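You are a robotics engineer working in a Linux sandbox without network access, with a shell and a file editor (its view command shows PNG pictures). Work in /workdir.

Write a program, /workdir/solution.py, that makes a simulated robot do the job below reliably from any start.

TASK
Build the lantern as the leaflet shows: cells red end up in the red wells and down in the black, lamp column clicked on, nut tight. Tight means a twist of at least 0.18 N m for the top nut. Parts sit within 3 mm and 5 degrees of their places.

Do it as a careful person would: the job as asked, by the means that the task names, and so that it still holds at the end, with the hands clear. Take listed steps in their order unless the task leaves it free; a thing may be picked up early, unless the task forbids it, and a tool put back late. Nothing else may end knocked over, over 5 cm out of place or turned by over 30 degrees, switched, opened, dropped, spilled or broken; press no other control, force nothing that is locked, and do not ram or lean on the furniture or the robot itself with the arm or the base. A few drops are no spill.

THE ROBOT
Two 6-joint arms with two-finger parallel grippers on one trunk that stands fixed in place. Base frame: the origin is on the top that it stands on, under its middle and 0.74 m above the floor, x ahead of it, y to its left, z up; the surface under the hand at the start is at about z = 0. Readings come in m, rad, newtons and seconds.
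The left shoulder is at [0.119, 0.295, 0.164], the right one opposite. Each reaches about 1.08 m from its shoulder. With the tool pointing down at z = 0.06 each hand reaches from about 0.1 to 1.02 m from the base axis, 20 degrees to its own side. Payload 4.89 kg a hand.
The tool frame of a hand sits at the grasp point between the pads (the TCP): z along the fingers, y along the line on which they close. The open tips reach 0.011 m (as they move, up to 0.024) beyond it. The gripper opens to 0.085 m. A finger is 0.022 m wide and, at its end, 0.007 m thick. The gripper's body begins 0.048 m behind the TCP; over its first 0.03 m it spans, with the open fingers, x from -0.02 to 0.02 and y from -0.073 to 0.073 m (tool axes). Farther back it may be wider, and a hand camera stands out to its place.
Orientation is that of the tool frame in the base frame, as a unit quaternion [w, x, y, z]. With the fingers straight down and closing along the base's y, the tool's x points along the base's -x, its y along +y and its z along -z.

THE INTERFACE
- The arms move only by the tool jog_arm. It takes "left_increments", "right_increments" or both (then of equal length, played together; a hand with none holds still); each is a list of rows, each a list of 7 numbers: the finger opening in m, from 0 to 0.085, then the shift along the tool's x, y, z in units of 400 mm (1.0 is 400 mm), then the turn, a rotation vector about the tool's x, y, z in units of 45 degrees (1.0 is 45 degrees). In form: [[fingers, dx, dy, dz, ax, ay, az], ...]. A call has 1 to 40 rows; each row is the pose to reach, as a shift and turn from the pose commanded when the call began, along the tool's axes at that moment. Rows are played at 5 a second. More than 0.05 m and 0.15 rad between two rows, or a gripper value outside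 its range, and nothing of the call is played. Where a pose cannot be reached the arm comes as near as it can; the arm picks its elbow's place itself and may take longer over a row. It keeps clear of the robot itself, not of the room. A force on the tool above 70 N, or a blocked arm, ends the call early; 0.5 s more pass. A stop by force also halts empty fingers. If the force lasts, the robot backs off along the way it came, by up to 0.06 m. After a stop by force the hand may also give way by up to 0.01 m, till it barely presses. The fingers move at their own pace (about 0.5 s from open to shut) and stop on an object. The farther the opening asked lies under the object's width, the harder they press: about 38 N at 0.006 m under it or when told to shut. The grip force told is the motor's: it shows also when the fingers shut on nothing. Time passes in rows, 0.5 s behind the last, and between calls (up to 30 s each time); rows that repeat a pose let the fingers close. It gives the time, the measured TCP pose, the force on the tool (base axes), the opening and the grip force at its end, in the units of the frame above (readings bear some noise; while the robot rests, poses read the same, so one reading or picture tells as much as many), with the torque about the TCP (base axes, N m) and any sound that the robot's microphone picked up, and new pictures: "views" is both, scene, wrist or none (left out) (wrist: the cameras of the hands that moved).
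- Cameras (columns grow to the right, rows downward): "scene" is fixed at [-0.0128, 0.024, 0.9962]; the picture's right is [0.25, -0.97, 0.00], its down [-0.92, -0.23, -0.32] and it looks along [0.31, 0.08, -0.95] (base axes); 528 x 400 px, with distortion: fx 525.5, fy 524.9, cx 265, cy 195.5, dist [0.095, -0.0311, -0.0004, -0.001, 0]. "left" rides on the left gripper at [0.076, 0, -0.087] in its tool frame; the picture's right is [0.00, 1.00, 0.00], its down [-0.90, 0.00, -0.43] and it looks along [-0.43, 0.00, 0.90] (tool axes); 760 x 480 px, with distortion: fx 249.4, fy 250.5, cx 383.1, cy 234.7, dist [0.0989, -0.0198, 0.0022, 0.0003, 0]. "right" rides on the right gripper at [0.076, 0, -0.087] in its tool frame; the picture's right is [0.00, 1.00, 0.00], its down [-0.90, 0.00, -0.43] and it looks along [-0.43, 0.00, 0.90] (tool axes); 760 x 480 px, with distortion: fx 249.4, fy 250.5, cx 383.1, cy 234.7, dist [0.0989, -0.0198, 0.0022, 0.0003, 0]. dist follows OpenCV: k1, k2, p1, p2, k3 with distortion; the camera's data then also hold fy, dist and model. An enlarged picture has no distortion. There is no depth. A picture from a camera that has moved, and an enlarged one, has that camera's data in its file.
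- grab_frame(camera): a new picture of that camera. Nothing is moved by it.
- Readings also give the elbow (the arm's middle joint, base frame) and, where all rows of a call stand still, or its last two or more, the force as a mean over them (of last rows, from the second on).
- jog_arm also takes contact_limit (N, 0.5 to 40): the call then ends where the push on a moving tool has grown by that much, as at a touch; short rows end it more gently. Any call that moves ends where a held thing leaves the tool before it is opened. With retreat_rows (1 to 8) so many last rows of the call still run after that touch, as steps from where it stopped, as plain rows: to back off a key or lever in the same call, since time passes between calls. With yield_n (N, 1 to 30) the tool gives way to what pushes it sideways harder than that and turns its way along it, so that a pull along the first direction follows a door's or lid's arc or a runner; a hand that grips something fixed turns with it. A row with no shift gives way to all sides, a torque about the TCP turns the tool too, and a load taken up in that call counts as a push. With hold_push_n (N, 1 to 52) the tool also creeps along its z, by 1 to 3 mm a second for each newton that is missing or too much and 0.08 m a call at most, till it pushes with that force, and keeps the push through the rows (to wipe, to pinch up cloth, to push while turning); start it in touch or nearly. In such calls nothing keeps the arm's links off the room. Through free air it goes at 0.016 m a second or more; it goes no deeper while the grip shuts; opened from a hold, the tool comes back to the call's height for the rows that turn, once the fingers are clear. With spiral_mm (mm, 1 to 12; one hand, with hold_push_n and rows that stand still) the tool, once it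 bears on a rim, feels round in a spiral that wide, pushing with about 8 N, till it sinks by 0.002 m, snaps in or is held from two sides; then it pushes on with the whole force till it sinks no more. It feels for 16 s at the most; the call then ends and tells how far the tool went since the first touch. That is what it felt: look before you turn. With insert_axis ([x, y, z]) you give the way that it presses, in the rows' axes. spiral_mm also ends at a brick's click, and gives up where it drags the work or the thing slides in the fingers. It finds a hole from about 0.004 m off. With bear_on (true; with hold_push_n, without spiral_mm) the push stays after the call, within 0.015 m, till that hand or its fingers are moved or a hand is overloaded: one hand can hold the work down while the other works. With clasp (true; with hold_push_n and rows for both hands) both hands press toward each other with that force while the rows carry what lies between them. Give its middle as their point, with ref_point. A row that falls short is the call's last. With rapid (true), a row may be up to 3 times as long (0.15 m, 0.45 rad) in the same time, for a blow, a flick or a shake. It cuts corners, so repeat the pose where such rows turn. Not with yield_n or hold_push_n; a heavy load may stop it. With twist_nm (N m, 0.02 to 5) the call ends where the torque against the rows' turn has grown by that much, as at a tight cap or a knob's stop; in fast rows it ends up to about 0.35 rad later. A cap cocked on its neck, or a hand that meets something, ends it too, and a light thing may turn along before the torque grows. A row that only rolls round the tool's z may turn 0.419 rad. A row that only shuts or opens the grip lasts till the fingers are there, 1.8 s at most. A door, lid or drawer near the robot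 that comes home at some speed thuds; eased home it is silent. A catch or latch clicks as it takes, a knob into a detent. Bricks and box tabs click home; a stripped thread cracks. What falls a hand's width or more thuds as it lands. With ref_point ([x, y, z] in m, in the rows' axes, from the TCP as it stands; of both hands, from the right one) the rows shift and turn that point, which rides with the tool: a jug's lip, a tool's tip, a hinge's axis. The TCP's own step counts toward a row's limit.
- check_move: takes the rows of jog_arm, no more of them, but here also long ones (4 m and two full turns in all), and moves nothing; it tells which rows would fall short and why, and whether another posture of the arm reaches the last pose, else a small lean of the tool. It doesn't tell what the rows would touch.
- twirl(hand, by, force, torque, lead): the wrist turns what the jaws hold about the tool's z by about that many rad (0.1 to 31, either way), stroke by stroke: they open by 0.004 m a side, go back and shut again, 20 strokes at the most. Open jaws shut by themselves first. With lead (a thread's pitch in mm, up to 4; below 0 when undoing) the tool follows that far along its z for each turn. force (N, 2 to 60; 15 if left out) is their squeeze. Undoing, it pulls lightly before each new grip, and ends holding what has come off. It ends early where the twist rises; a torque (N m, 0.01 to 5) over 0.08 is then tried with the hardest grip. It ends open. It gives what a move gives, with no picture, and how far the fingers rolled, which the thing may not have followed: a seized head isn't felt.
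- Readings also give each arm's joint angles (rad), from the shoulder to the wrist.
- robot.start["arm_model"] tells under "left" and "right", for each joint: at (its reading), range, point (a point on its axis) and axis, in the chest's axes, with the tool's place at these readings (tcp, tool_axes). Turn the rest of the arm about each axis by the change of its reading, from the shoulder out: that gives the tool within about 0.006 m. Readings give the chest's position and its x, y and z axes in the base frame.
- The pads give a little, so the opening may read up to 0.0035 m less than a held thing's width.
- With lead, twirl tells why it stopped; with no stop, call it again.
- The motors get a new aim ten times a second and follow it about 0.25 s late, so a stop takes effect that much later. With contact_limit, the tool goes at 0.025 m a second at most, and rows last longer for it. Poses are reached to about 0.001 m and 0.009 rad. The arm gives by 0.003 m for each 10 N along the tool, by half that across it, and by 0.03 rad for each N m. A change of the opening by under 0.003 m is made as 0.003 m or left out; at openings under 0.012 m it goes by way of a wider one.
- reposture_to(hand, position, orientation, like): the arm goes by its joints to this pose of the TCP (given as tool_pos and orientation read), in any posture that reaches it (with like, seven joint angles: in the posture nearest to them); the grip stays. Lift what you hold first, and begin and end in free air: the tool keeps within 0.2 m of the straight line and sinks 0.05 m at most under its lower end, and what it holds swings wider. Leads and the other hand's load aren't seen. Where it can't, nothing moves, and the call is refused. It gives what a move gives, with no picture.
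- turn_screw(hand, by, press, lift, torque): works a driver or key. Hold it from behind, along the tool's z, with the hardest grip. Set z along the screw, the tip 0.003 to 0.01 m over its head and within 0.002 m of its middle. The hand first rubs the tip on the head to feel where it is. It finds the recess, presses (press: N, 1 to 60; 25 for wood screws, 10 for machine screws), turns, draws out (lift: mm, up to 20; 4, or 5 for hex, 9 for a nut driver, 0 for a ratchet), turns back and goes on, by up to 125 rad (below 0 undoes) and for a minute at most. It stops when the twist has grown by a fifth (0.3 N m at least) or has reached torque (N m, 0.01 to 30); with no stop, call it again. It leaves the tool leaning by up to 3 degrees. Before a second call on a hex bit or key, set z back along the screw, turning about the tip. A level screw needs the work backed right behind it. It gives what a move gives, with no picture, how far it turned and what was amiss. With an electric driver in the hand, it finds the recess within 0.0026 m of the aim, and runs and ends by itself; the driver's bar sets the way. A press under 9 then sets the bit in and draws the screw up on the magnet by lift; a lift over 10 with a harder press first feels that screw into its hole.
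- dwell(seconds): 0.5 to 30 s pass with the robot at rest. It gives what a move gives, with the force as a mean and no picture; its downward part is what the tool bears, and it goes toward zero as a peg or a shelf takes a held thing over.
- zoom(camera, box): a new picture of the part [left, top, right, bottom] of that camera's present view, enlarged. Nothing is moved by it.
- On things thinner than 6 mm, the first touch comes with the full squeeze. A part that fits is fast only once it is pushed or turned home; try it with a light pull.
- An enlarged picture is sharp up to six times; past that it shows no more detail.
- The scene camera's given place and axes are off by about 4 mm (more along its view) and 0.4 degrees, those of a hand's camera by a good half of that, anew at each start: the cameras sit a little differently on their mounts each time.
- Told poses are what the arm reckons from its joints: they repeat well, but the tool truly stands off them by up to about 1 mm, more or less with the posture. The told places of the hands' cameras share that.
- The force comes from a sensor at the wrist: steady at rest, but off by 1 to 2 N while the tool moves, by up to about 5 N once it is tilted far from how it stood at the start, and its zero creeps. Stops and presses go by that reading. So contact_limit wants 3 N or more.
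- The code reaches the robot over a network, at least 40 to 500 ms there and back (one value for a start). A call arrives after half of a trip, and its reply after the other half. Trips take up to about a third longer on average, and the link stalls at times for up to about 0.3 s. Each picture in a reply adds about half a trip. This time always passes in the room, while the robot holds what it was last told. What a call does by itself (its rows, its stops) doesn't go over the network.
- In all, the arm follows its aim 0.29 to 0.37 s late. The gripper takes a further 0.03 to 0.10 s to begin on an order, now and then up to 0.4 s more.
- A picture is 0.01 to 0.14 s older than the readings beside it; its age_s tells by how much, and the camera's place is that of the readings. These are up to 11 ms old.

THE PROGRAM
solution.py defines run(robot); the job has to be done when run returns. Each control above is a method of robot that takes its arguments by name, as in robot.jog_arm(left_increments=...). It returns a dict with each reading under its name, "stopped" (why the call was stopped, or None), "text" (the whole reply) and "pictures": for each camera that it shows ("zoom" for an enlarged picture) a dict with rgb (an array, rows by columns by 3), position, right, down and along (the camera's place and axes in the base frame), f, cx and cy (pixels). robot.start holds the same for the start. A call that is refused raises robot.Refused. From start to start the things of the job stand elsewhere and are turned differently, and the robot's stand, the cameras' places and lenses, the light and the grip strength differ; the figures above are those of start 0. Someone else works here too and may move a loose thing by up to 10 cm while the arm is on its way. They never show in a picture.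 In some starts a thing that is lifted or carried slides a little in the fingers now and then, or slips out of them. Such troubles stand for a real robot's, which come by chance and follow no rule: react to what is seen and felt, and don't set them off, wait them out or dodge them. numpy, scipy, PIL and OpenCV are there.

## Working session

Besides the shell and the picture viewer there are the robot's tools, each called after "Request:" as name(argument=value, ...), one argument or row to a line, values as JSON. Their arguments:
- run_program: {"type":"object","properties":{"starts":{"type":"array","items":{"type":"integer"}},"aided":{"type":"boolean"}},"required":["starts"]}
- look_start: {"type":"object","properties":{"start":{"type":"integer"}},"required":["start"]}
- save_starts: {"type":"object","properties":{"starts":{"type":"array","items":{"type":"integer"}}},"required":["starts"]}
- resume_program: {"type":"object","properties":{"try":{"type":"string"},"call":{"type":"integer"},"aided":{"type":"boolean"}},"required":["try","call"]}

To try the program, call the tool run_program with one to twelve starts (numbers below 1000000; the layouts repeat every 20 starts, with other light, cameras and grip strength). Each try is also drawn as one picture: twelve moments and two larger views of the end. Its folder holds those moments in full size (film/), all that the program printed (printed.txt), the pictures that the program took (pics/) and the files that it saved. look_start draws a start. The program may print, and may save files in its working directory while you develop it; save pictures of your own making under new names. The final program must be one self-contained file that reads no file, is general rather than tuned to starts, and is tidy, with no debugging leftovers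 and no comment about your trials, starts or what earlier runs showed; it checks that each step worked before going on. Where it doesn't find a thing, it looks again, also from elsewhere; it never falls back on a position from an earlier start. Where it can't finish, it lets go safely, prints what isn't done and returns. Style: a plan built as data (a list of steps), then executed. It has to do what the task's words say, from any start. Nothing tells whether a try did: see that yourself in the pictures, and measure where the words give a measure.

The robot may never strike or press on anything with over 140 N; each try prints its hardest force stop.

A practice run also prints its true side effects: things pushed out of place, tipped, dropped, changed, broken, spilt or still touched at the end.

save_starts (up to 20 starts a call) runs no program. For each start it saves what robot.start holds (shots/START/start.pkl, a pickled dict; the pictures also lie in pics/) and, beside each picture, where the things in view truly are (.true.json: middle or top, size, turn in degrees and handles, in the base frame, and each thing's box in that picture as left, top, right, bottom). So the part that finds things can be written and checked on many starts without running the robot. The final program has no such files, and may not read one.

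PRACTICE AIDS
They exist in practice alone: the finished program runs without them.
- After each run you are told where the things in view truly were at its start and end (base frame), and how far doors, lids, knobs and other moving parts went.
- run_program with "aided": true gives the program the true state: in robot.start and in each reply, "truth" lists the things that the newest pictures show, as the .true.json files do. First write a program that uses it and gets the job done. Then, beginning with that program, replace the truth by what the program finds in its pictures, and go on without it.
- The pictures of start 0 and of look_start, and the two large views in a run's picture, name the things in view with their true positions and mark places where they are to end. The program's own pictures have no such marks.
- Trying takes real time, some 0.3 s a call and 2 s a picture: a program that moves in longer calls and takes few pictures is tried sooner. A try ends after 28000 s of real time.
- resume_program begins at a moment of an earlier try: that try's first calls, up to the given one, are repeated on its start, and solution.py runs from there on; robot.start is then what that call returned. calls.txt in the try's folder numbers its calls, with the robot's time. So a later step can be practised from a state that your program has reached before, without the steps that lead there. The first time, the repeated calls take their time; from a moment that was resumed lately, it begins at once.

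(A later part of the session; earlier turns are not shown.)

```bash
cd /workdir && wc -l src/*.py && cat src/10_geometry.py src/20_space.py
```

```text
   94 src/10_geometry.py
  143 src/20_space.py
  291 src/30_vision.py
  121 src/35_parts.py
  241 src/40_arm.py
  186 src/50_bench.py
  346 src/60_skills.py
   44 src/70_plan.py
 1466 total
import itertools
from dataclasses import dataclass, replace

import cv2
import numpy as np
from scipy.optimize import least_squares
from scipy.spatial.transform import Rotation

# ---------------------------------------------------------------- geometry

X, Y, UP = np.eye(3)
FINGERS_DOWN = np.diag([-1.0, 1.0, -1.0])
norm = np.linalg.norm


class Trouble(Exception):
    """A step did not work out; it may be tried again."""


def vec(*values):
    return np.array(values, float)


def unit(v):
    return v / norm(v, axis=-1, keepdims=True)


def turn(rotvec):
    return Rotation.from_rotvec(rotvec).as_matrix()


def rotvec_of(matrix):
    return Rotation.from_matrix(matrix).as_rotvec()


def turn_between(a, b):
    """The shortest turn that takes the unit vector a to b."""
    axis = np.cross(a, b)
    if norm(axis) < 1e-9:
        return np.eye(3) if a @ b > 0 else turn(np.pi * across(a)[0])
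    return turn(unit(axis) * np.arctan2(norm(axis), a @ b))


def angle_between(a, b):
    return float(np.degrees(np.arctan2(norm(np.cross(a, b)), a @ b)))


def across(axis):
    """Two unit vectors at right angles to axis and to each other."""
    first = unit(np.cross(Y if abs(axis[1]) < 0.8 else X, axis))
    return first, np.cross(axis, first)


def heading(degrees):
    return vec(np.cos(np.radians(degrees)), np.sin(np.radians(degrees)), 0)


def attitude(facing, lean=0.0):
    """Fingers down, camera facing the given bearing; a lean swings the fingers that way (degrees)."""
    return turn(UP * np.radians(facing)) @ turn(-Y * np.radians(lean)) @ FINGERS_DOWN


@dataclass
class Pose:
    p: np.ndarray
    R: np.ndarray

    def shifted(self, by):
        return Pose(self.p + by, self.R)

    def to_base(self, points):
        return points @ self.R.T + self.p

    def to_local(self, points):
        return (points - self.p) @ self.R

    def turned(self, matrix, about):
        return Pose(about + matrix @ (self.p - about), matrix @ self.R)

    def inverse(self):
        return Pose(-self.p @ self.R, self.R.T)

    def __matmul__(self, other):
        return Pose(self.to_base(other.p), self.R @ other.R)

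    @property
    def axis(self):
        return self.R[:, 2]


def upright(x, y, z, yaw=0.0):
    return Pose(vec(x, y, z), turn(UP * yaw))


# ---------------------------------------------------------------- the arms' shape and the room around them

UPPER_ARM, FOREARM, WRIST_LINK, HAND_LENGTH = 0.425, 0.392, 0.100, 0.242
SHOULDER_OFFSET, ELBOW_OFFSET, WRIST_OFFSET = 0.138, 0.007, 0.134
JOINTS = [0, 1, 3, 4, 5, 6]
LINK_MARGIN = 0.008
WIDE_OPEN, FINGER_WIDTH = 0.085, 0.022


def tip_reach(gap):
    """How far the finger tips stand beyond the TCP at this opening."""
    return np.sqrt(0.057 ** 2 - (gap / 2 - 0.005) ** 2) - 0.0325


def finger_balls(gap):
    """The fingers' ends as balls (x, y, z, radius) in the tool frame."""
    tip, half = tip_reach(gap), gap / 2
    balls = []
    for s in (-1, 1):
        balls += [(x, s * (half + 0.004), tip - back, 0.004) for x in (-0.007, 0, 0.007) for back in (0.004, 0.013)]
        balls += [(x, s * (half + 0.006), tip - back, 0.007) for x in (-0.005, 0.005) for back in (0.022, 0.033)]
    return np.array(balls)


def palm_balls(gap):
    """The rest of the gripper, with its camera."""
    tip, half = tip_reach(gap), gap / 2
    balls = [(0, 0, -0.115, 0.039), (0.079, 0, -0.099, 0.020), (0.052, 0, -0.115, 0.010), (-0.039, 0, -0.101, 0.025)]
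    for s in (-1, 1):
        balls += [(0, s * 0.016, -0.070, 0.022), (0, s * 0.052, -0.070, 0.022),
                  (0, s * (0.036 + half / 2), tip - 0.070, 0.019), (0, s * (half + 0.016), tip - 0.051, 0.016)]
    return np.array(balls)


def placed(balls, pose):
    return np.c_[pose.to_base(balls[:, :3]), balls[:, 3]]


class Kinematics:
    """Closed-form kinematics of one arm, elbow up. All methods work on arrays of postures."""

    def __init__(self, model, chest):
        self.side = np.sign(model["axis"][0][2])
        self.root = vec(*chest) + model["point"][0]
        self.limits = np.array(model["range"])[JOINTS] + [0.05, -0.05]
        self.limits[2, 0], self.limits[4] = 0.3, (0.3, np.pi - 0.3)

    def _axes(self, first_joint):
        c, s = np.cos(self.side * first_joint), np.sin(self.side * first_joint)
        return np.stack([c, s, 0 * c], -1), self.side * np.stack([-s, c, 0 * c], -1)

    def _chain(self, q):
        ahead, inward = self._axes(q[:, 0])

        def pitched(angle):
            return np.sin(angle)[:, None] * ahead + np.cos(angle)[:, None] * UP

        pitch = q[:, 1] + q[:, 2] - q[:, 3] + np.pi / 2
        upper, fore, link = pitched(q[:, 1]), pitched(q[:, 1] + q[:, 2]), pitched(pitch)
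        z = np.cos(q[:, 4:5]) * inward + np.sin(q[:, 4:5]) * pitched(pitch + np.pi / 2)
        x = -np.cos(q[:, 5:]) * link - np.sin(self.side * q[:, 5:]) * np.cross(z, link)
        wrist = self.root + UPPER_ARM * upper + FOREARM * fore + WRIST_OFFSET * inward + WRIST_LINK * link
        return inward, upper, fore, link, wrist, np.stack([x, np.cross(z, x), z], -1)

    def forward(self, q):
        *_, wrist, R = self._chain(q)
        return wrist + HAND_LENGTH * R[:, :, 2], R

    def inverse(self, p, R):
        """The postures for these poses, NaN where one is out of reach or of the joints' ranges."""
        x, z = R[:, :, 0], R[:, :, 2]
        wrist = p - HAND_LENGTH * z - self.root
        with np.errstate(invalid="ignore", divide="ignore"):
            first = self.side * np.arctan2(wrist[:, 1], wrist[:, 0]) - np.arcsin(WRIST_OFFSET / norm(wrist[:, :2], axis=1))
            ahead, inward = self._axes(first)
            pitch = (np.arctan2((z * ahead).sum(1), z[:, 2]) - np.pi / 2 + np.pi / 2) % (2 * np.pi) - np.pi / 2
            link = np.sin(pitch)[:, None] * ahead + np.cos(pitch)[:, None] * UP
            out, high = ((wrist - WRIST_LINK * link) * ahead).sum(1), wrist[:, 2] - WRIST_LINK * link[:, 2]
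            elbow = np.arccos((out ** 2 + high ** 2 - UPPER_ARM ** 2 - FOREARM ** 2) / (2 * UPPER_ARM * FOREARM))
            lift = np.arctan2(out, high) - np.arctan2(FOREARM * np.sin(elbow), UPPER_ARM + FOREARM * np.cos(elbow))
            roll = self.side * np.arctan2(-(x * np.cross(z, link)).sum(1), -(x * link).sum(1))
            bend = np.arccos((z * inward).sum(1))
        q = np.stack([first, lift, elbow, lift + elbow - pitch + np.pi / 2, bend, roll], -1)
        q[~((q >= self.limits[:, 0]) & (q <= self.limits[:, 1])).all(1)] = np.nan
        return q

    def balls(self, q, hand):
        """Balls that cover the arm: those of base and upper arm, of the forearm, and of wrist and hand."""
        inward, upper, fore, link, wrist, R = self._chain(q)

        def row(start, way, places, radius):
            centres = start[:, None] + way[:, None] * np.array(places)[:, None]
            return np.concatenate([centres, np.full(centres.shape[:2] + (1,), radius + LINK_MARGIN)], -1)

        root = np.broadcast_to(self.root, upper.shape)
        elbow = root + UPPER_ARM * upper
        trunk = [row(root, 0 * upper + UP, [-0.085, -0.03, 0.015], 0.062), row(root, inward, [0.08, 0.15], 0.062),
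                 row(root + SHOULDER_OFFSET * inward, upper, np.arange(0.08, 0.4, 0.05), 0.052),
                 row(elbow, inward, [0.01, 0.08, 0.15], 0.060)]
        forearm = [row(elbow + ELBOW_OFFSET * inward, fore, np.arange(0.08, 0.38, 0.048), 0.042)]
        held = np.concatenate([np.einsum("nij,mj->nmi", R, hand[:, :3] + HAND_LENGTH * UP) + wrist[:, None],
                               np.broadcast_to(hand[:, 3:], (len(q), len(hand), 1))], -1)
        end = [row(elbow + FOREARM * fore, inward, [-0.01, 0.04, 0.09], 0.042), row(wrist, link, [-0.12, -0.08, -0.04], 0.042),
               row(wrist, R[:, :, 2], [-0.02, 0.02, 0.06, 0.095], 0.040), held]
        return [np.concatenate(group, 1) for group in (trunk, forearm, end)]


def ball_gaps(a, b):
    """The least gap between two sets of balls, for each posture."""
    square = (a[..., :3] ** 2).sum(-1)[:, :, None] + (b[..., :3] ** 2).sum(-1)[:, None] - 2 * a[..., :3] @ b[..., :3].swapaxes(1, 2)
    return (np.sqrt(np.maximum(square, 0)) - a[:, :, None, 3] - b[:, None, :, 3]).min((1, 2))


MAST = np.array([(*(vec(-0.015, 0, 0.1) + t * vec(-0.135, 0, 0.65)), 0.026) for t in np.linspace(0, 1.2, 30)]
                + [(-0.02, 0, 0.04, 0.062), (0.045, 0, 0.1, 0.035), (-0.11, 0, 0.92, 0.07)])


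KNOWN_ROUND, CLUTTER_HEIGHT = 0.15, 0.125


@dataclass
class Room:
    """What the arms keep clear of: upright cylinders (x, y, radius, height), balls, the leaflet's faces and the top.

    Away from the things that are known, the top is taken to be cluttered.
    """
    posts: np.ndarray
    balls: np.ndarray
    faces: np.ndarray

    def gaps(self, balls):
        centres, radii = balls[..., :3], balls[..., 3]
        free, nearest = centres[..., 2], np.inf
        for x, y, radius, height in self.posts:
            aside, above = np.hypot(centres[..., 0] - x, centres[..., 1] - y) - radius, centres[..., 2] - height
            free = np.minimum(free, np.hypot(np.maximum(aside, 0), np.maximum(above, 0)) + np.minimum(np.maximum(aside, above), 0))
            nearest = np.minimum(nearest, aside)
        free = np.minimum(free, np.where(nearest > KNOWN_ROUND, centres[..., 2] - CLUTTER_HEIGHT, np.inf))
        if len(self.faces):
            free = np.minimum(free, (centres @ self.faces[:, :3].T - self.faces[:, 3]).max(-1))
        return np.minimum((free - radii).min(1), ball_gaps(balls, self.balls[None]))
```

```bash
cd /workdir && cat src/30_vision.py
```

```text
# ---------------------------------------------------------------- seeing: outlines of round parts fitted to pictures

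RED, WHITE, LIGHT = range(3)
CUES = np.array([[1, -1, 0], [0, 0, 1], [0, 1, 0]], np.float32)


@dataclass(frozen=True)
class Ring:
    """A circular edge (mm) on a face that looks up (way 1) or down (-1).

    sign: the cue is higher inside (1), outside (-1) or on either side (0).
    arc: "all", "near" or "far" of a ring on that face, a cylinder's "end" against the background, or a "seam" round its wall.
    """
    radius: float
    height: float
    cue: int
    sign: int
    arc: str = "all"
    way: int = 1
    centre: tuple = (0, 0)

    def moved(self, way, by):
        return replace(self, height=way * self.height + by, way=way * self.way)

    def sample(self, eye, count):
        bearing, half = facing_arc(self.radius, eye[:2] - self.centre)
        face_shows = (eye[2] - self.height) * self.way > 0
        on_wall = self.arc in ("end", "seam")
        arc = self.arc if not on_wall else "far" if self.arc == "end" and face_shows else "near"
        middle, span = {"all": (bearing, np.pi), "near": (bearing, half), "far": (bearing + np.pi, np.pi - half)}[arc]
        count = int(round(count * span / np.pi)) if on_wall or face_shows else 0
        angles = middle + span * (2 * (np.arange(count) + 0.5) / max(count, 1) - 1)
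        out = np.stack([np.cos(angles), np.sin(angles), 0 * angles], 1)
        return vec(*self.centre, self.height) + self.radius * out, 0 * out + self.way * UP if on_wall else out, np.cross(UP, out)


@dataclass(frozen=True)
class Wall:
    """The two straight sides of a cylinder (mm) as they stand against the background."""
    radius: float
    low: float
    high: float
    cue: int
    sign: int

    def moved(self, way, by):
        low, high = sorted((way * self.low + by, way * self.high + by))
        return replace(self, low=low, high=high)

    def sample(self, eye, count):
        bearing, half = facing_arc(self.radius, eye[:2])
        seen_length = (self.high - self.low) * self.radius * np.tan(half) / norm(eye - self.high * UP)
        count = int(round(count * min(0.5, seen_length / (2 * np.pi * self.radius))))
        angles = np.repeat([bearing - half, bearing + half], count)
        out = np.stack([np.cos(angles), np.sin(angles), 0 * angles], 1)
        heights = np.tile(np.linspace(self.low, self.high, count), 2)
        return self.radius * out + heights[:, None] * UP, out, 0 * out + UP


@dataclass(frozen=True)
class Border:
    """A straight edge (mm) of a flat face; out points away from the face."""
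    start: tuple
    end: tuple
    out: tuple
    cue: int
    sign: int

    def sample(self, eye, count):
        points = np.linspace(self.start, self.end, count)
        return points, 0 * points + self.out, 0 * points + unit(points[-1] - points[0])


@dataclass(frozen=True)
class Beside:
    """The stretch of an edge that shows beside cylinders (radius, low, high) on the same axis, not before or behind them."""
    edge: object
    cylinders: tuple

    @property
    def cue(self):
        return self.edge.cue

    @property
    def sign(self):
        return self.edge.sign

    def sample(self, eye, count):
        points, out, along = self.edge.sample(eye, count)
        free = ~np.any([pierce(eye, 3 * (points - eye), *cylinder) for cylinder in self.cylinders], 0)
        return points[free], out[free], along[free]


def pierce(eye, rays, radius, low, high):
    """Which of the rays from the eye pass through an upright cylinder round the origin."""
    rays = rays + 1e-9
    closest = -(rays[:, :2] @ eye[:2]) / (rays[:, :2] ** 2).sum(1)
    enter, leave = np.sort(np.clip([(low - eye[2]) / rays[:, 2], (high - eye[2]) / rays[:, 2]], 0, 1), 0)
    return (enter < leave) & (norm(eye[:2] + np.clip(closest, enter, leave)[:, None] * rays[:, :2], axis=1) < radius)


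def facing_arc(radius, eye):
    """Bearing and half angle of the side of an upright cylinder that faces the eye."""
    return np.arctan2(eye[1], eye[0]), np.arccos(min(1.0, radius / max(norm(eye), 1e-6)))


@dataclass
class Outline:
    """Points along the visible edges of a thing, with their normals in the picture."""
    points: np.ndarray
    normals: np.ndarray
    cues: np.ndarray
    signs: np.ndarray

    def only(self, chosen):
        return Outline(self.points[chosen], self.normals[chosen], self.cues[chosen], self.signs[chosen])


@dataclass
class Sighting:
    """A fitted pose, and the share of the visible outline that lies on edges in the picture."""
    pose: Pose
    share: float


class View:
    """An enlarged picture with its camera. Balls (screens) and other things (solids) may hide what is sought."""

    def __init__(self, picture, mount, level, screens):
        u, _, v = np.linalg.svd(np.stack([picture["right"], picture["down"], picture["along"]], 1))
        self.told = Pose(vec(*picture["position"]) - level * UP, u @ v)
        self.camera = self.mounted(mount)
        self.f, self.centre = picture["f"], vec(picture["cx"], picture["cy"])
        self.size = vec(*picture["rgb"].shape[1::-1])
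        self.cues = cv2.GaussianBlur(picture["rgb"].astype(np.float32) @ CUES.T, (0, 0), 1.0)
        self.screens, self.solids = screens, []

    def mounted(self, mount):
        return self.told @ Pose(mount[:3], turn(mount[3:]))

    def project(self, points, camera=None):
        local = (camera or self.camera).to_local(points)
        return local[..., :2] / np.maximum(local[..., 2:], 1e-3) * self.f + self.centre

    def scale(self, point):
        """Pixels to the metre at this point."""
        return self.f / max(self.camera.to_local(point)[2], 0.02)

    def shows(self, points):
        pixels, rays = self.project(points), points - self.camera.p
        shown = ((pixels > 3) & (pixels < self.size - 4)).all(-1)
        offsets = self.screens[:, :3] - self.camera.p
        foot = unit(rays) @ offsets.T
        along = np.clip(foot, 0, norm(rays, axis=1)[:, None])
        shown &= ((offsets ** 2).sum(1) - 2 * along * foot + along ** 2 > self.screens[:, 3] ** 2).all(1)
        for solid in self.solids:
            shown &= ~solid.hides(self.camera.p, rays)
        return shown

    def read(self, pixels, cues, image):
        """Each point's own cue at an array (rows, points, 2) of pixels."""
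        values = cv2.remap(image, pixels.astype(np.float32), None, cv2.INTER_LINEAR, borderMode=cv2.BORDER_REPLICATE)
        return values[:, np.arange(len(cues)), cues]

    def outline(self, edges, pose, count):
        """The part of the outline that is in view, and the number of points of the whole."""
        eye = pose.to_local(self.camera.p) * 1000
        samples = [edge.sample(eye, count) for edge in edges]
        points, out, along = (np.concatenate(column) / 1000 for column in zip(*samples))
        counts = [len(sample[0]) for sample in samples]
        pixels = self.project(pose.to_base(points))
        tangent = self.project(pose.to_base(points + 0.1 * along)) - pixels
        normals = unit(tangent[:, ::-1] * [1, -1] + 1e-9)
        normals *= np.sign(((self.project(pose.to_base(points + 0.1 * out)) - pixels) * normals).sum(1))[:, None]
        whole = Outline(points, normals, np.repeat([e.cue for e in edges], counts), np.repeat([e.sign for e in edges], counts))
        return whole.only(self.shows(pose.to_base(points))), max(len(points), 1)

    def search(self, edges, poses, shifts, grain):
        """Tries every pose with every shift. Gives (score, pose) with the best shift of each pose, best first."""
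        found = []
        probe = max(1.5, 0.8 * grain * np.median([self.scale(pose.p) for pose in poses]))
        smooth = cv2.GaussianBlur(self.cues, (0, 0), 0.4 * probe)
        for pose in poses:
            outline, total = self.outline(edges, pose, 24)
            outline = outline.only(outline.signs != 0)
            if len(outline.points) < 0.25 * total:
                continue
            pixels = self.project((pose.to_base(outline.points) + shifts[:, None]).astype(np.float32))
            inner, outer = (self.read(pixels + s * probe * outline.normals, outline.cues, smooth) for s in (-1, 1))
            contrast = (inner - outer) * outline.signs
            scores = (contrast / (abs(contrast) + 8)).sum(1) / (0.75 * len(outline.points) + 0.25 * total)
            found.append((float(scores.max()), pose.shifted(shifts[scores.argmax()])))
        return sorted(found, key=lambda item: -item[0])

    def marks(self, edges, pose, reach):
        """Looks for the edges within reach (pixels) of the outline. Gives the outline, where they are, and how many were sought."""
        outline, total = self.outline(edges, pose, 72)
        sought = max(len(outline.points), 0.3 * total)
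        if not len(outline.points):
            return outline, np.zeros((0, 2)), sought
        pixels = self.project(pose.to_base(outline.points))
        steps = np.arange(-np.ceil(reach) - 1, np.ceil(reach) + 1.1, 0.5)
        values = self.read(pixels + steps[:, None, None] * outline.normals, outline.cues, self.cues)
        slope = values[:-4] - values[4:]
        slope = np.where(outline.signs == 0, abs(slope), slope * outline.signs)
        offsets = steps[2:-2]
        peak = np.clip((slope * np.exp(-0.5 * (offsets / reach) ** 2)[:, None]).argmax(0), 1, len(offsets) - 2)
        before, top, after = (slope[peak + k, np.arange(len(peak))] for k in (-1, 0, 1))
        fine = offsets[peak] + 0.5 * np.clip(0.5 * (before - after) / np.minimum(before - 2 * top + after, -1e-3), -1, 1)
        clear = top > 3.5
        return outline.only(clear), (pixels + fine[:, None] * outline.normals)[clear], sought

    def misfit(self, outline, marks, pose, camera=None):
        return ((self.project(pose.to_base(outline.points), camera) - marks) * outline.normals).sum(1)

    def fit(self, edges, pose, slack, expected=None):
        """Fits the outline from a pose that is about 1.5 mm off at most.

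        slack tells how far the thing may be from the expected pose: along, then about, the axes of that pose.
        """
        expected, scale = expected or pose, self.scale(pose.p)
        pivot = vec(0, 0, max(getattr(edge, "height", 0) for edge in edges) / 1000)

        def posed(x):
            R = expected.R @ turn(x[3:])
            return Pose(expected.to_base(pivot + x[:3]) - R @ pivot, R)

        x = np.r_[expected.to_local(pose.to_base(pivot)) - pivot, rotvec_of(expected.R.T @ pose.R)]
        for reach in (0.002, 0.0014, 0.001, 0.0007, 0.0006):
            reach = max(2.5, reach * scale)
            outline, marks, sought = self.marks(edges, posed(x), reach)
            if len(marks) < 12:
                return Sighting(pose, 0.0)
            x = improve(lambda y: np.r_[0.3 * soften(self.misfit(outline, marks, posed(y)) * 4 / reach), y / slack],
                        x, [1e-3] * 3 + [1e-2] * 3)
        near = abs(self.misfit(outline, marks, posed(x))) < max(1.0, 0.0003 * scale)
        return Sighting(posed(x), near.sum() / sought)


def improve(errors, x, scales):
    """The values near x that make the squares of these errors least."""
    return x + least_squares(lambda change: errors(x + change), 0 * x, x_scale=scales, max_nfev=25).x


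def soften(errors):
    """Errors whose squares grow only slowly beyond 1, so that stray edges count little."""
    return np.sign(errors) * np.sqrt(np.log1p(errors ** 2))


def grid(axes, reach, grain):
    """Shifts along the given axes, up to reach either way."""
    steps = np.arange(-round(reach / grain), round(reach / grain) + 1) * grain
    return np.array(list(itertools.product(steps, repeat=len(axes)))) @ np.array(axes)


def scan(view, edges, rests, most):
    """The likeliest poses of a thing anywhere in a picture, as (score, pose). rests are the poses it may have at the origin."""
    grain = max(0.0015, 1.5 / view.scale(view.camera.p * [1, 1, 0]))
    middles = grid([X, Y], 0.8, 27 * grain) + 0.35 * X
    middles = middles[(middles[:, 0] > -0.1) & (middles[:, 0] < 0.8)]
    pixels = view.project(middles + 0.02 * UP)
    middles = middles[((pixels > -30) & (pixels < view.size + 30)).all(1)]
    best = []
    for score, pose in view.search(edges, [rest.shifted(p) for p in middles for rest in rests], grid([X, Y], 13 * grain, grain), grain):
        if len(best) < most and all(norm(pose.p - other.p) > 0.015 for _, other in best):
            best.append((score, pose))
    return best


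def fit_mount(views, poses):
    """Finds how a camera truly sits on its hand from several views of the red rims, each with its own rough pose of them.

    Each view may be a little off by itself, as the arm's reckoning is.
    Gives the mount's shift and turn, the height at which this arm sees the top, the base's pose and the misfit (pixels).
    """
    yaw = np.angle(sum((pose.R[0, 0] + 1j * pose.R[1, 0]) ** 2 for pose in poses)) / 2
    rough = vec(*np.mean([pose.p[:2] for pose in poses], 0), 0, yaw)
    found = [view.marks(RED_RIMS, upright(*pose.p, yaw), 3) for view, pose in zip(views, poses)]
    slack = np.r_[[0.0025, 0.0025, 0.004], [0.003] * 3, [0.01, 0.01, 0.0006, 0.1], 1.0, [0.0004, 0.0004, 0.0004, 0.005] * len(views)]

    def misfits(x):
        mount, base, edge_bias, strays = x[:6], rough + x[6:10], x[10], x[11:].reshape(-1, 4)
        return np.concatenate([view.misfit(outline, marks, upright(*(base + stray)), view.mounted(mount)) + edge_bias
                               for view, (outline, marks, _), stray in zip(views, found, strays)])

    x = 0 * slack
    for softness in (8, 2, 0.5):
        x = improve(lambda y: np.r_[soften(misfits(y) / softness), y / slack / max(softness, 1)], x, slack)
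    return x[:6], x[8], upright(*(rough + x[6:10] * [1, 1, 0, 1])), float(np.median(abs(misfits(x)))), float(abs(x[11:].reshape(-1, 4)[:, :3]).max())
```

```bash
cd /workdir && cat src/35_parts.py src/40_arm.py
```

```text
# ---------------------------------------------------------------- the parts (shapes in mm, places in m)

TRAY_FLOOR = 0.006
ROD_TOP = 0.181
WELL_CIRCLE, WELL_TOP = 29.1, 36.0
PAD_INSET = 0.006


@dataclass(frozen=True)
class Part:
    """A round part, with its origin in the middle of its foot and z along its axis."""
    name: str
    tiers: tuple            # cylinders (radius, low, high) that cover it
    edges: tuple
    width: float = 0.0      # where it is gripped: how wide,
    grip: float = 0.0       # how high above its foot,
    lean: float = 0.0       # and how far the hand leans to keep clear of the rod (degrees)
    seat: float = 0.0       # height of its foot in the finished lantern
    entry: float = 0.0      # height of its foot as it meets the well or the rod
    push: float = 0.0       # force that seats it (N)
    spread: float = 0.009   # opening of the fingers whose tips press on its top

    @property
    def radius(self):
        return max(tier[0] for tier in self.tiers) / 1000

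    @property
    def height(self):
        return max(tier[2] for tier in self.tiers) / 1000

    def balls(self, pose):
        balls = []
        for radius, low, high in np.array(self.tiers) / 1000:
            size = min(radius, (high - low) / 2, 0.013)
            count = int(np.ceil(2 * np.pi * (radius - size) / max(size, 0.008) / 1.2)) or 1
            for z in np.linspace(low + size, high - size, int(np.ceil((high - low) / size)) - 1):
                balls += [(*((radius - size) * heading(360 * k / count) + z * UP), size) for k in range(count)]
        return placed(np.array(balls), pose)

    def posts(self, pose):
        """Upright cylinders (x, y, radius, height) that cover it."""
        if pose.axis[2] > 0.98:
            return [(*pose.p[:2], radius / 1000, pose.p[2] + high / 1000) for radius, _, high in self.tiers]
        return [(x, y, size, z + size) for x, y, z, size in self.balls(pose)]

    def grasp(self, spin, lean=None, grip=None):
        """The part's pose in the tool frame when it is held, the camera facing the bearing spin of the part's own frame."""
        R = attitude(spin, self.lean if lean is None else lean)
        return Pose((grip or self.grip) * UP - (tip_reach(self.width) - PAD_INSET) * R[:, 2], R).inverse()


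@dataclass(eq=False)
class Thing:
    """One of the parts on the bench. Its pose is None while it is not known where it is."""
    part: Part
    pose: Pose = None
    fitted: bool = False
    well: float = None

    def middle(self):
        return self.pose.to_base(self.part.height / 2 * UP)

    def hides(self, eye, rays):
        """Which of the rays from the eye pass through it."""
        eye, rays = self.pose.to_local(eye) * 1000, rays @ self.pose.R * 1000
        return np.any([pierce(eye, rays, radius, low + 1, high - 1) for radius, low, high in self.part.tiers], 0)


def silhouette(radius, low, high, cue, sign):
    return Ring(radius, high, cue, sign, "end"), Wall(radius, low + 1, high - 1, cue, sign), Ring(radius, low, cue, sign, "end", -1)


def moved(edges, way, by):
    return tuple(edge.moved(way, by) for edge in edges)


RED_RIMS = tuple(Ring(17.1, WELL_TOP, RED, 1, centre=(s * WELL_CIRCLE, 0)) for s in (1, -1))
BASE_ROUND = silhouette(56, 2, 34, RED, -1) + (Ring(49.5, 41, LIGHT, -1), Ring(49.5, 41, RED, 1))
BASE = Part("base", ((56, 0, 34), (51.5, 34, 37), (3, 0, 181)), BASE_ROUND + RED_RIMS)
CELL = Part("cell", ((13, 0, 50),),
            (Ring(13, 48.1, RED, 1, "end"), Wall(13, 34, 47, RED, 1), Ring(13, 33, RED, 1, "seam", -1), Wall(13, 2, 31, LIGHT, -1),
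             Ring(10.55, 49, RED, -1), Ring(10.55, 49, WHITE, 1), Ring(13, 0.3, WHITE, 1, "near", -1), Ring(12.8, 0, WHITE, 0, "far", -1)),
            width=0.026, grip=0.043, lean=25, seat=0.012, entry=0.036, push=45, spread=0.0)
TURNED_CELL = replace(CELL, edges=moved(CELL.edges, -1, 50))
COVER_RINGS = (Ring(56, 34, LIGHT, 1, "near"), Ring(33, 40, LIGHT, 1, "near"), Ring(30.8, 40, LIGHT, -1, "far"), Ring(16, 52, LIGHT, 1, "near"))
COVER = Part("cover", ((56, 0, 34), (33, 34, 40), (16, 34, 52)),
             silhouette(56, 0, 34, RED, -1) + COVER_RINGS + (Ring(3.4, 50.8, LIGHT, -1, "far"),),
             width=0.032, grip=0.0475, lean=35, seat=0.034, entry=ROD_TOP - 0.031, push=25)
COLUMN = Part("lamp column", ((11, 0, 40),),
              (Ring(11.05, 40, WHITE, 1), Ring(3.75, 40, WHITE, -1), Ring(11.05, 0, WHITE, 0, "end", -1), Wall(11.05, 1, 39, WHITE, 0)),
              width=0.022, grip=0.030, lean=30, seat=0.086, entry=ROD_TOP, push=50)
REFLECTOR = Part("reflector", ((20, 0, 15.5),), (Ring(20.05, 15.5, WHITE, 1), Ring(3.75, 15.5, WHITE, -1), Ring(20.05, 7, WHITE, 0, "end", -1)),
                 width=0.040, grip=0.015, seat=0.126, entry=ROD_TOP, push=8)
GLOBE = Part("globe", ((29, 0, 75),),
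             (Ring(29, 75, WHITE, 1), Ring(26.05, 75, WHITE, -1), Wall(29, 2, 73, WHITE, 1), Ring(29, 0, WHITE, 1, "end", -1)),
             width=0.058, grip=0.063, seat=0.068, entry=0.142, push=8, spread=0.049)
HOOD = Part("hood", ((48, 0, 10), (32, 10, 15), (15, 14, 31)),
            (Ring(48, 7.9, RED, -1, "end"), Ring(48, 6, RED, -1, "end", -1), Ring(48, 8, LIGHT, 1, "near"), Ring(15, 31, LIGHT, 1, "near"),
             Ring(3.4, 29.8, LIGHT, -1, "far")),
            width=0.030, grip=0.025, seat=0.137, entry=ROD_TOP - 0.006, push=8)
NUT = Part("nut", ((15, 0, 15),), silhouette(14.75, 3.8, 15, RED, 1) + (Ring(14.85, 15, RED, 1, "near"), Ring(4.25, 15, RED, -1)),
           width=0.0298, grip=0.012, seat=0.168, entry=ROD_TOP, push=8)

COVERED_BASE = silhouette(56, 2, 68, RED, -1)
COVERED_LANTERN = COVERED_BASE + moved(COVER_RINGS, 1, 34)
HOODED_LANTERN = (*(Beside(edge, ((49, 142, 146),)) for edge in COVERED_BASE), *moved(HOOD.edges[2:3], 1, 137),
                  *(Beside(edge, ((57, 0, 68),)) for edge in moved(HOOD.edges[:2], 1, 137)))

LEAFLET_SIZE = vec(0.193, 0.420, 0.265)
LEAFLET_SLOPE = 0.51
LEAFLET_EDGES = (Border((0, -205, 2), (0, 205, 2), (-1, 0, 0), WHITE, 1),
                 *(Border((5, s * 210, 10), (180 * LEAFLET_SLOPE, s * 210, 180), (0, s, 0), WHITE, 1) for s in (1, -1)))


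def leaflet_faces(pose):
    """The planes (normal, offset) that enclose the leaflet; its pose is that of the middle of its front foot."""
    depth, width, height = LEAFLET_SIZE
    faces = [(unit(vec(-1, 0, LEAFLET_SLOPE)), 0.012), (X, depth + 0.015), (Y, width / 2 + 0.015), (-Y, width / 2 + 0.015), (UP, height + 0.005)]
    return np.array([(*pose.R @ normal, offset + pose.R @ normal @ pose.p) for normal, offset in faces])


# ---------------------------------------------------------------- one arm: moving, gripping, looking

CAMERA_PLACE = vec(0.076, 0, -0.087)
CAMERA_AXES = np.array([[0, -0.903, -0.43], [1, 0, 0], [0, -0.43, 0.903]])
PARKED = vec(0.35, -0.2, 0.95, 0.75, np.pi / 2, 0.35)
TRAVEL_MARGIN = 0.012
TOUCH = 4.0
SIDE_GIVE = 0.00012


class NoWay(Trouble):
    """The arm cannot get there."""


class Arm:
    def __init__(self, bench, name):
        self.bench, self.robot, self.name = bench, bench.robot, name
        start = self.robot.start
        self.kinematics = Kinematics(start["arm_model"][name], start["chest position"])
        self.lens = start["pictures"][name]
        self.mount, self.level = np.zeros(6), 0.0
        self.opening = WIDE_OPEN
        self.load, self.grasp = None, None
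        self.heard = []
        self.take_readings(start)

    def take_readings(self, reply):
        w, x, y, z = reply[self.name + "_orientation"]
        self.pose = Pose(vec(*reply[self.name + "_tool_pos"]) - self.level * UP, Rotation.from_quat([x, y, z, w]).as_matrix())
        self.posture = vec(*reply[self.name + "_joint angles"])[JOINTS]
        self.gap = reply[self.name + "_finger_gap"]
        self.force = vec(*reply[self.name + "_contact_force"])
        self.torque = vec(*reply[self.name + "_torque"])
        self.heard.append(reply.get("heard") or "")
        self.reply = reply
        if self.load:
            self.load.pose = self.pose @ self.grasp
        return reply

    def holding(self, pose):
        """The tool's pose that gives the load this pose."""
        return pose @ self.grasp.inverse()

    # ---- where the arm can go

    def hand(self):
        """Balls in the tool frame that cover the hand and its load."""
        load = [self.load.part.balls(self.grasp)] if self.load else []
        return np.vstack([palm_balls(self.gap), finger_balls(self.gap), *load])

    def body(self, posture):
        return np.concatenate(self.kinematics.balls(posture[None], self.hand()), 1)[0]

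    def solve(self, poses):
        return self.kinematics.inverse(np.array([pose.p for pose in poses]), np.array([pose.R for pose in poses]))

    def clearance(self, postures, room, hand):
        """The arm's least distance from the room and from itself in each posture; -1 where there is no posture."""
        gaps, real = np.full(len(postures), -1.0), ~np.isnan(postures).any(1)
        if real.any():
            trunk, forearm, end = self.kinematics.balls(postures[real], hand)
            moving = np.concatenate([trunk[:, 5:], forearm, end], 1)
            gaps[real] = np.min([room.gaps(moving), ball_gaps(end, trunk), ball_gaps(end[:, 9:], forearm)], 0)
        return gaps

    def merit(self, options, room, gap):
        """From 0 to 1: how much room the arm and its joints have in all the poses of each option, with this opening."""
        poses = [pose for option in options for pose in option]
        postures, limits = self.solve(poses), self.kinematics.limits
        ease = np.nan_to_num(np.minimum(postures - limits[:, 0], limits[:, 1] - postures).min(1))
        arm_room = self.clearance(postures, room, palm_balls(gap))
        fingers = finger_balls(gap)
        finger_room = room.gaps(np.array([placed(fingers, pose) for pose in poses])) + 0.001
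        merits = np.sqrt(np.clip([ease / 0.4, arm_room / 0.025, finger_room / 0.01], 0, 1))
        merits[0] *= 1 - 0.02 * abs(np.nan_to_num(postures[:, 5]))
        return merits.reshape(3, len(options), -1).min(2).prod(0)

    def stretch(self, a, b, straight):
        """Closely spaced postures from a to b: in step by the joints, or with the tool on a straight line."""
        (start, end), _ = self.kinematics.forward(np.array([a, b]))
        share = np.linspace(0, 1, 2 + int(max(norm(end - start) / 0.008, abs(b - a).max() / 0.03)))[:, None]
        postures = a + share * (b - a)
        if straight:
            postures = self.kinematics.inverse(start + share * (end - start), self.kinematics.forward(postures)[1])
        return postures if abs(np.diff(postures, axis=0)).max() < 0.15 else None

    def detours(self, goal):
        """Lists of poses to go by, the lowest and shortest first."""
        yield []
        here = self.pose
        for height in max(here.p[2], goal.p[2]) + vec(0, 0.03, 0.06, 0.1, 0.15, 0.22):
            above = [Pose(vec(*pose.p[:2], height), pose.R) for pose in (here, goal)]
            yield from (above[:1], above[1:], above)
        chance = np.random.default_rng(0)
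        for _ in range(300):
            ends = [pose.shifted(chance.uniform(0, 0.15) * unit(UP - chance.uniform(0, 3) * pose.axis)) for pose in (here, goal)]
            middle = Pose(chance.uniform([0.25, -0.4, 0.15], [0.5, 0.4, 0.5]), attitude(chance.uniform(-180, 180)))
            yield [via for via in (ends[0], middle, ends[1]) if chance.random() < 0.75]

    def route(self, goal):
        """Legs of closely spaced poses that lead to the goal, clear of everything."""
        room, hand = self.bench.room(self), self.hand()
        ends = self.clearance(np.vstack([self.posture, self.solve([goal])]), room, hand)
        if ends[1] < 0:
            raise NoWay(f"the {self.name} arm has no room where it should go")
        least = min(TRAVEL_MARGIN, ends.min() - 0.001)

        def free(postures):
            return postures is not None and all(self.clearance(some, room, hand).min() >= least for some in (postures[::8], postures))

        for vias in self.detours(goal):
            stops = np.vstack([self.posture, self.solve(vias + [goal])])
            if self.clearance(stops, room, hand).min() < least:
                continue
            legs = []
            for a, b in zip(stops, stops[1:]):
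                legs.append(next(filter(free, (self.stretch(a, b, straight) for straight in (True, False))), None))
                if legs[-1] is None:
                    break
            else:
                return [[Pose(p, R) for p, R in zip(*self.kinematics.forward(leg[1:]))] for leg in legs]
        raise NoWay(f"the {self.name} arm finds no free way")

    # ---- moving

    def jog(self, poses, **options):
        rows = [[self.opening, *(self.pose.to_local(pose.p) / 0.4), *(rotvec_of(self.pose.R.T @ pose.R) / (np.pi / 4))]
                for pose in poses]
        self.take_readings(self.robot.jog_arm(**{self.name + "_increments": np.array(rows).tolist()}, **options))
        if self.load and self.gap < self.load.part.width - 0.0045:
            lost, self.load = self.load, None
            lost.pose = None
            raise Trouble(f"the {lost.part.name} slipped out of the {self.name} hand")
        return self.reply

    def travel(self, goal):
        """Goes to a pose by a free way, in rows as long as suits the load."""
        stride, swing = (0.026, 0.10) if self.load else (0.044, 0.13)
        legs, rows = self.route(goal), [self.pose]
        for leg in legs:
            for pose, following in zip(leg, leg[1:]):
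                if norm(following.p - rows[-1].p) > stride or norm(rotvec_of(rows[-1].R.T @ following.R)) > swing:
                    rows.append(pose)
            rows += [goal] if leg is legs[-1] else [leg[-1]] * 2
        rows = rows[1:]
        while rows:
            count = 1
            while count < min(40, len(rows)) and norm(rotvec_of(self.pose.R.T @ rows[count].R)) < 2.9:
                count += 1
            reply = self.jog(rows[:count])
            if reply["stopped"] or norm(self.pose.p - rows[count - 1].p) > 0.005:
                raise Trouble(f"the {self.name} arm was held up on its way: {reply['stopped']}")
            rows = rows[count:]

    def park(self):
        if abs(self.posture - PARKED).max() > 0.05:
            (p,), (R,) = self.kinematics.forward(PARKED[None])
            self.travel(Pose(p, R))

    def line(self, goal, stride=0.02, **options):
        """Goes straight to a pose close by. Tells whether it got there without being stopped."""
        start, spin = self.pose, rotvec_of(goal.R @ self.pose.R.T)
        count = int(np.clip(np.ceil(max(norm(goal.p - start.p) / stride, norm(spin) / 0.08)), 1, 40))
        rows = [Pose(start.p + share * (goal.p - start.p), turn(share * spin) @ start.R) for share in np.arange(1, count + 1) / count]
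        return not self.jog(rows, **options)["stopped"]

    def feel(self, goal, force=TOUCH):
        """Goes slowly to a pose close by, until it touches something. Tells whether it got there."""
        return self.line(goal, stride=0.004, contact_limit=force)

    def bear(self, depth, force, over=None):
        """Goes down by depth, or until it pushes with this force. It keeps over a given point, or else gives way to the sides.

        Gives the shift that takes the push off.
        """
        lowest, aim, zero, push = self.pose.p[2] - depth, self.pose.p, self.force, np.zeros(3)
        free = True
        for _ in range(60):
            left = self.pose.p[2] - lowest
            if left < 0.0005 or push[2] > force - 1:
                break
            if free and left > 0.008:
                self.feel(self.pose.shifted(-left * UP))
                aim, free = self.pose.p, False
            else:
                aside = SIDE_GIVE * push if over is None else 0.7 * (over - self.pose.p) + 0.3 * SIDE_GIVE * push
                step = aside * [1, 1, 0] - min(left + 0.001, 0.005, 0.0007 + 0.00025 * (force - push[2])) * UP
                self.line(self.pose.shifted(step))
                aim, free = aim + step, self.force[2] - zero[2] < TOUCH / 2
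            push = self.force - zero
        return self.pose.p - aim

    def sink(self, depth, force, over=None):
        """Bears down and takes the push off again. Gives the height that the tool got to."""
        relief = self.bear(depth, force, over)
        height = self.pose.p[2]
        self.line(self.pose.shifted(relief))
        return height

    def twirl(self, angle, pitch, torque):
        """Turns what lies between the fingers, stroke by stroke, and ends open. Tells whether the twist stopped it."""
        reply = self.take_readings(self.robot.twirl(hand=self.name, by=angle, lead=1000 * pitch, torque=torque))
        self.opening = self.gap
        return "twist" in (reply["stopped"] or "")

    def settle(self, goal, within=0.0004):
        """Goes to a pose close by and works off the play in the joints by small corrections."""
        for _ in range(5):
            if norm((goal.p - self.pose.p) * [1, 1, 0.4]) < within and norm(rotvec_of(goal.R @ self.pose.R.T)) < 0.008:
                return
            if not self.line(goal):
                raise Trouble(f"the {self.name} hand met something")

    def set_fingers(self, opening):
        self.opening = float(np.clip(opening, 0, WIDE_OPEN))
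        self.jog([self.pose] * 2)

    # ---- looking

    def look(self, point, radius):
        """An enlarged picture that holds the ball of this radius round the point."""
        lens, size = self.lens, vec(*self.lens["rgb"].shape[1::-1])
        corners = (self.pose.to_local(point + radius * unit(grid([X, Y, UP], 1, 1) + 1e-9)) - CAMERA_PLACE) @ CAMERA_AXES
        flat = corners[:, :2] / np.maximum(corners[:, 2:], 0.02)
        square = np.minimum((flat ** 2).sum(1, keepdims=True), 3)
        pixels = flat * (1 + lens["dist"][0] * square + lens["dist"][1] * square ** 2) * lens["f"] + [lens["cx"], lens["cy"]]
        low, high = pixels.min(0), pixels.max(0)
        half = size / 2 * np.clip(((high - low) / size).max(), 1 / 6, 0.99)
        middle = np.clip((low + high) / 2, half, size - half)
        reply = self.robot.zoom(camera=self.name, box=[*(middle - half).tolist(), *(middle + half).tolist()])
        own = np.vstack([palm_balls(self.gap)[4:], finger_balls(self.gap)])
        return View(reply["pictures"]["zoom"], self.mount, self.level, placed(own, self.pose))


def viewpoint(target, facing, lean, distance, slope):
    """The tool pose whose camera sees the target from this distance, along a line this many degrees off the vertical."""
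    R = attitude(facing, lean)
    sight = np.sin(np.radians(slope)) * heading(facing) - np.cos(np.radians(slope)) * UP
    return Pose(target - distance * sight - R @ CAMERA_PLACE, R)
```

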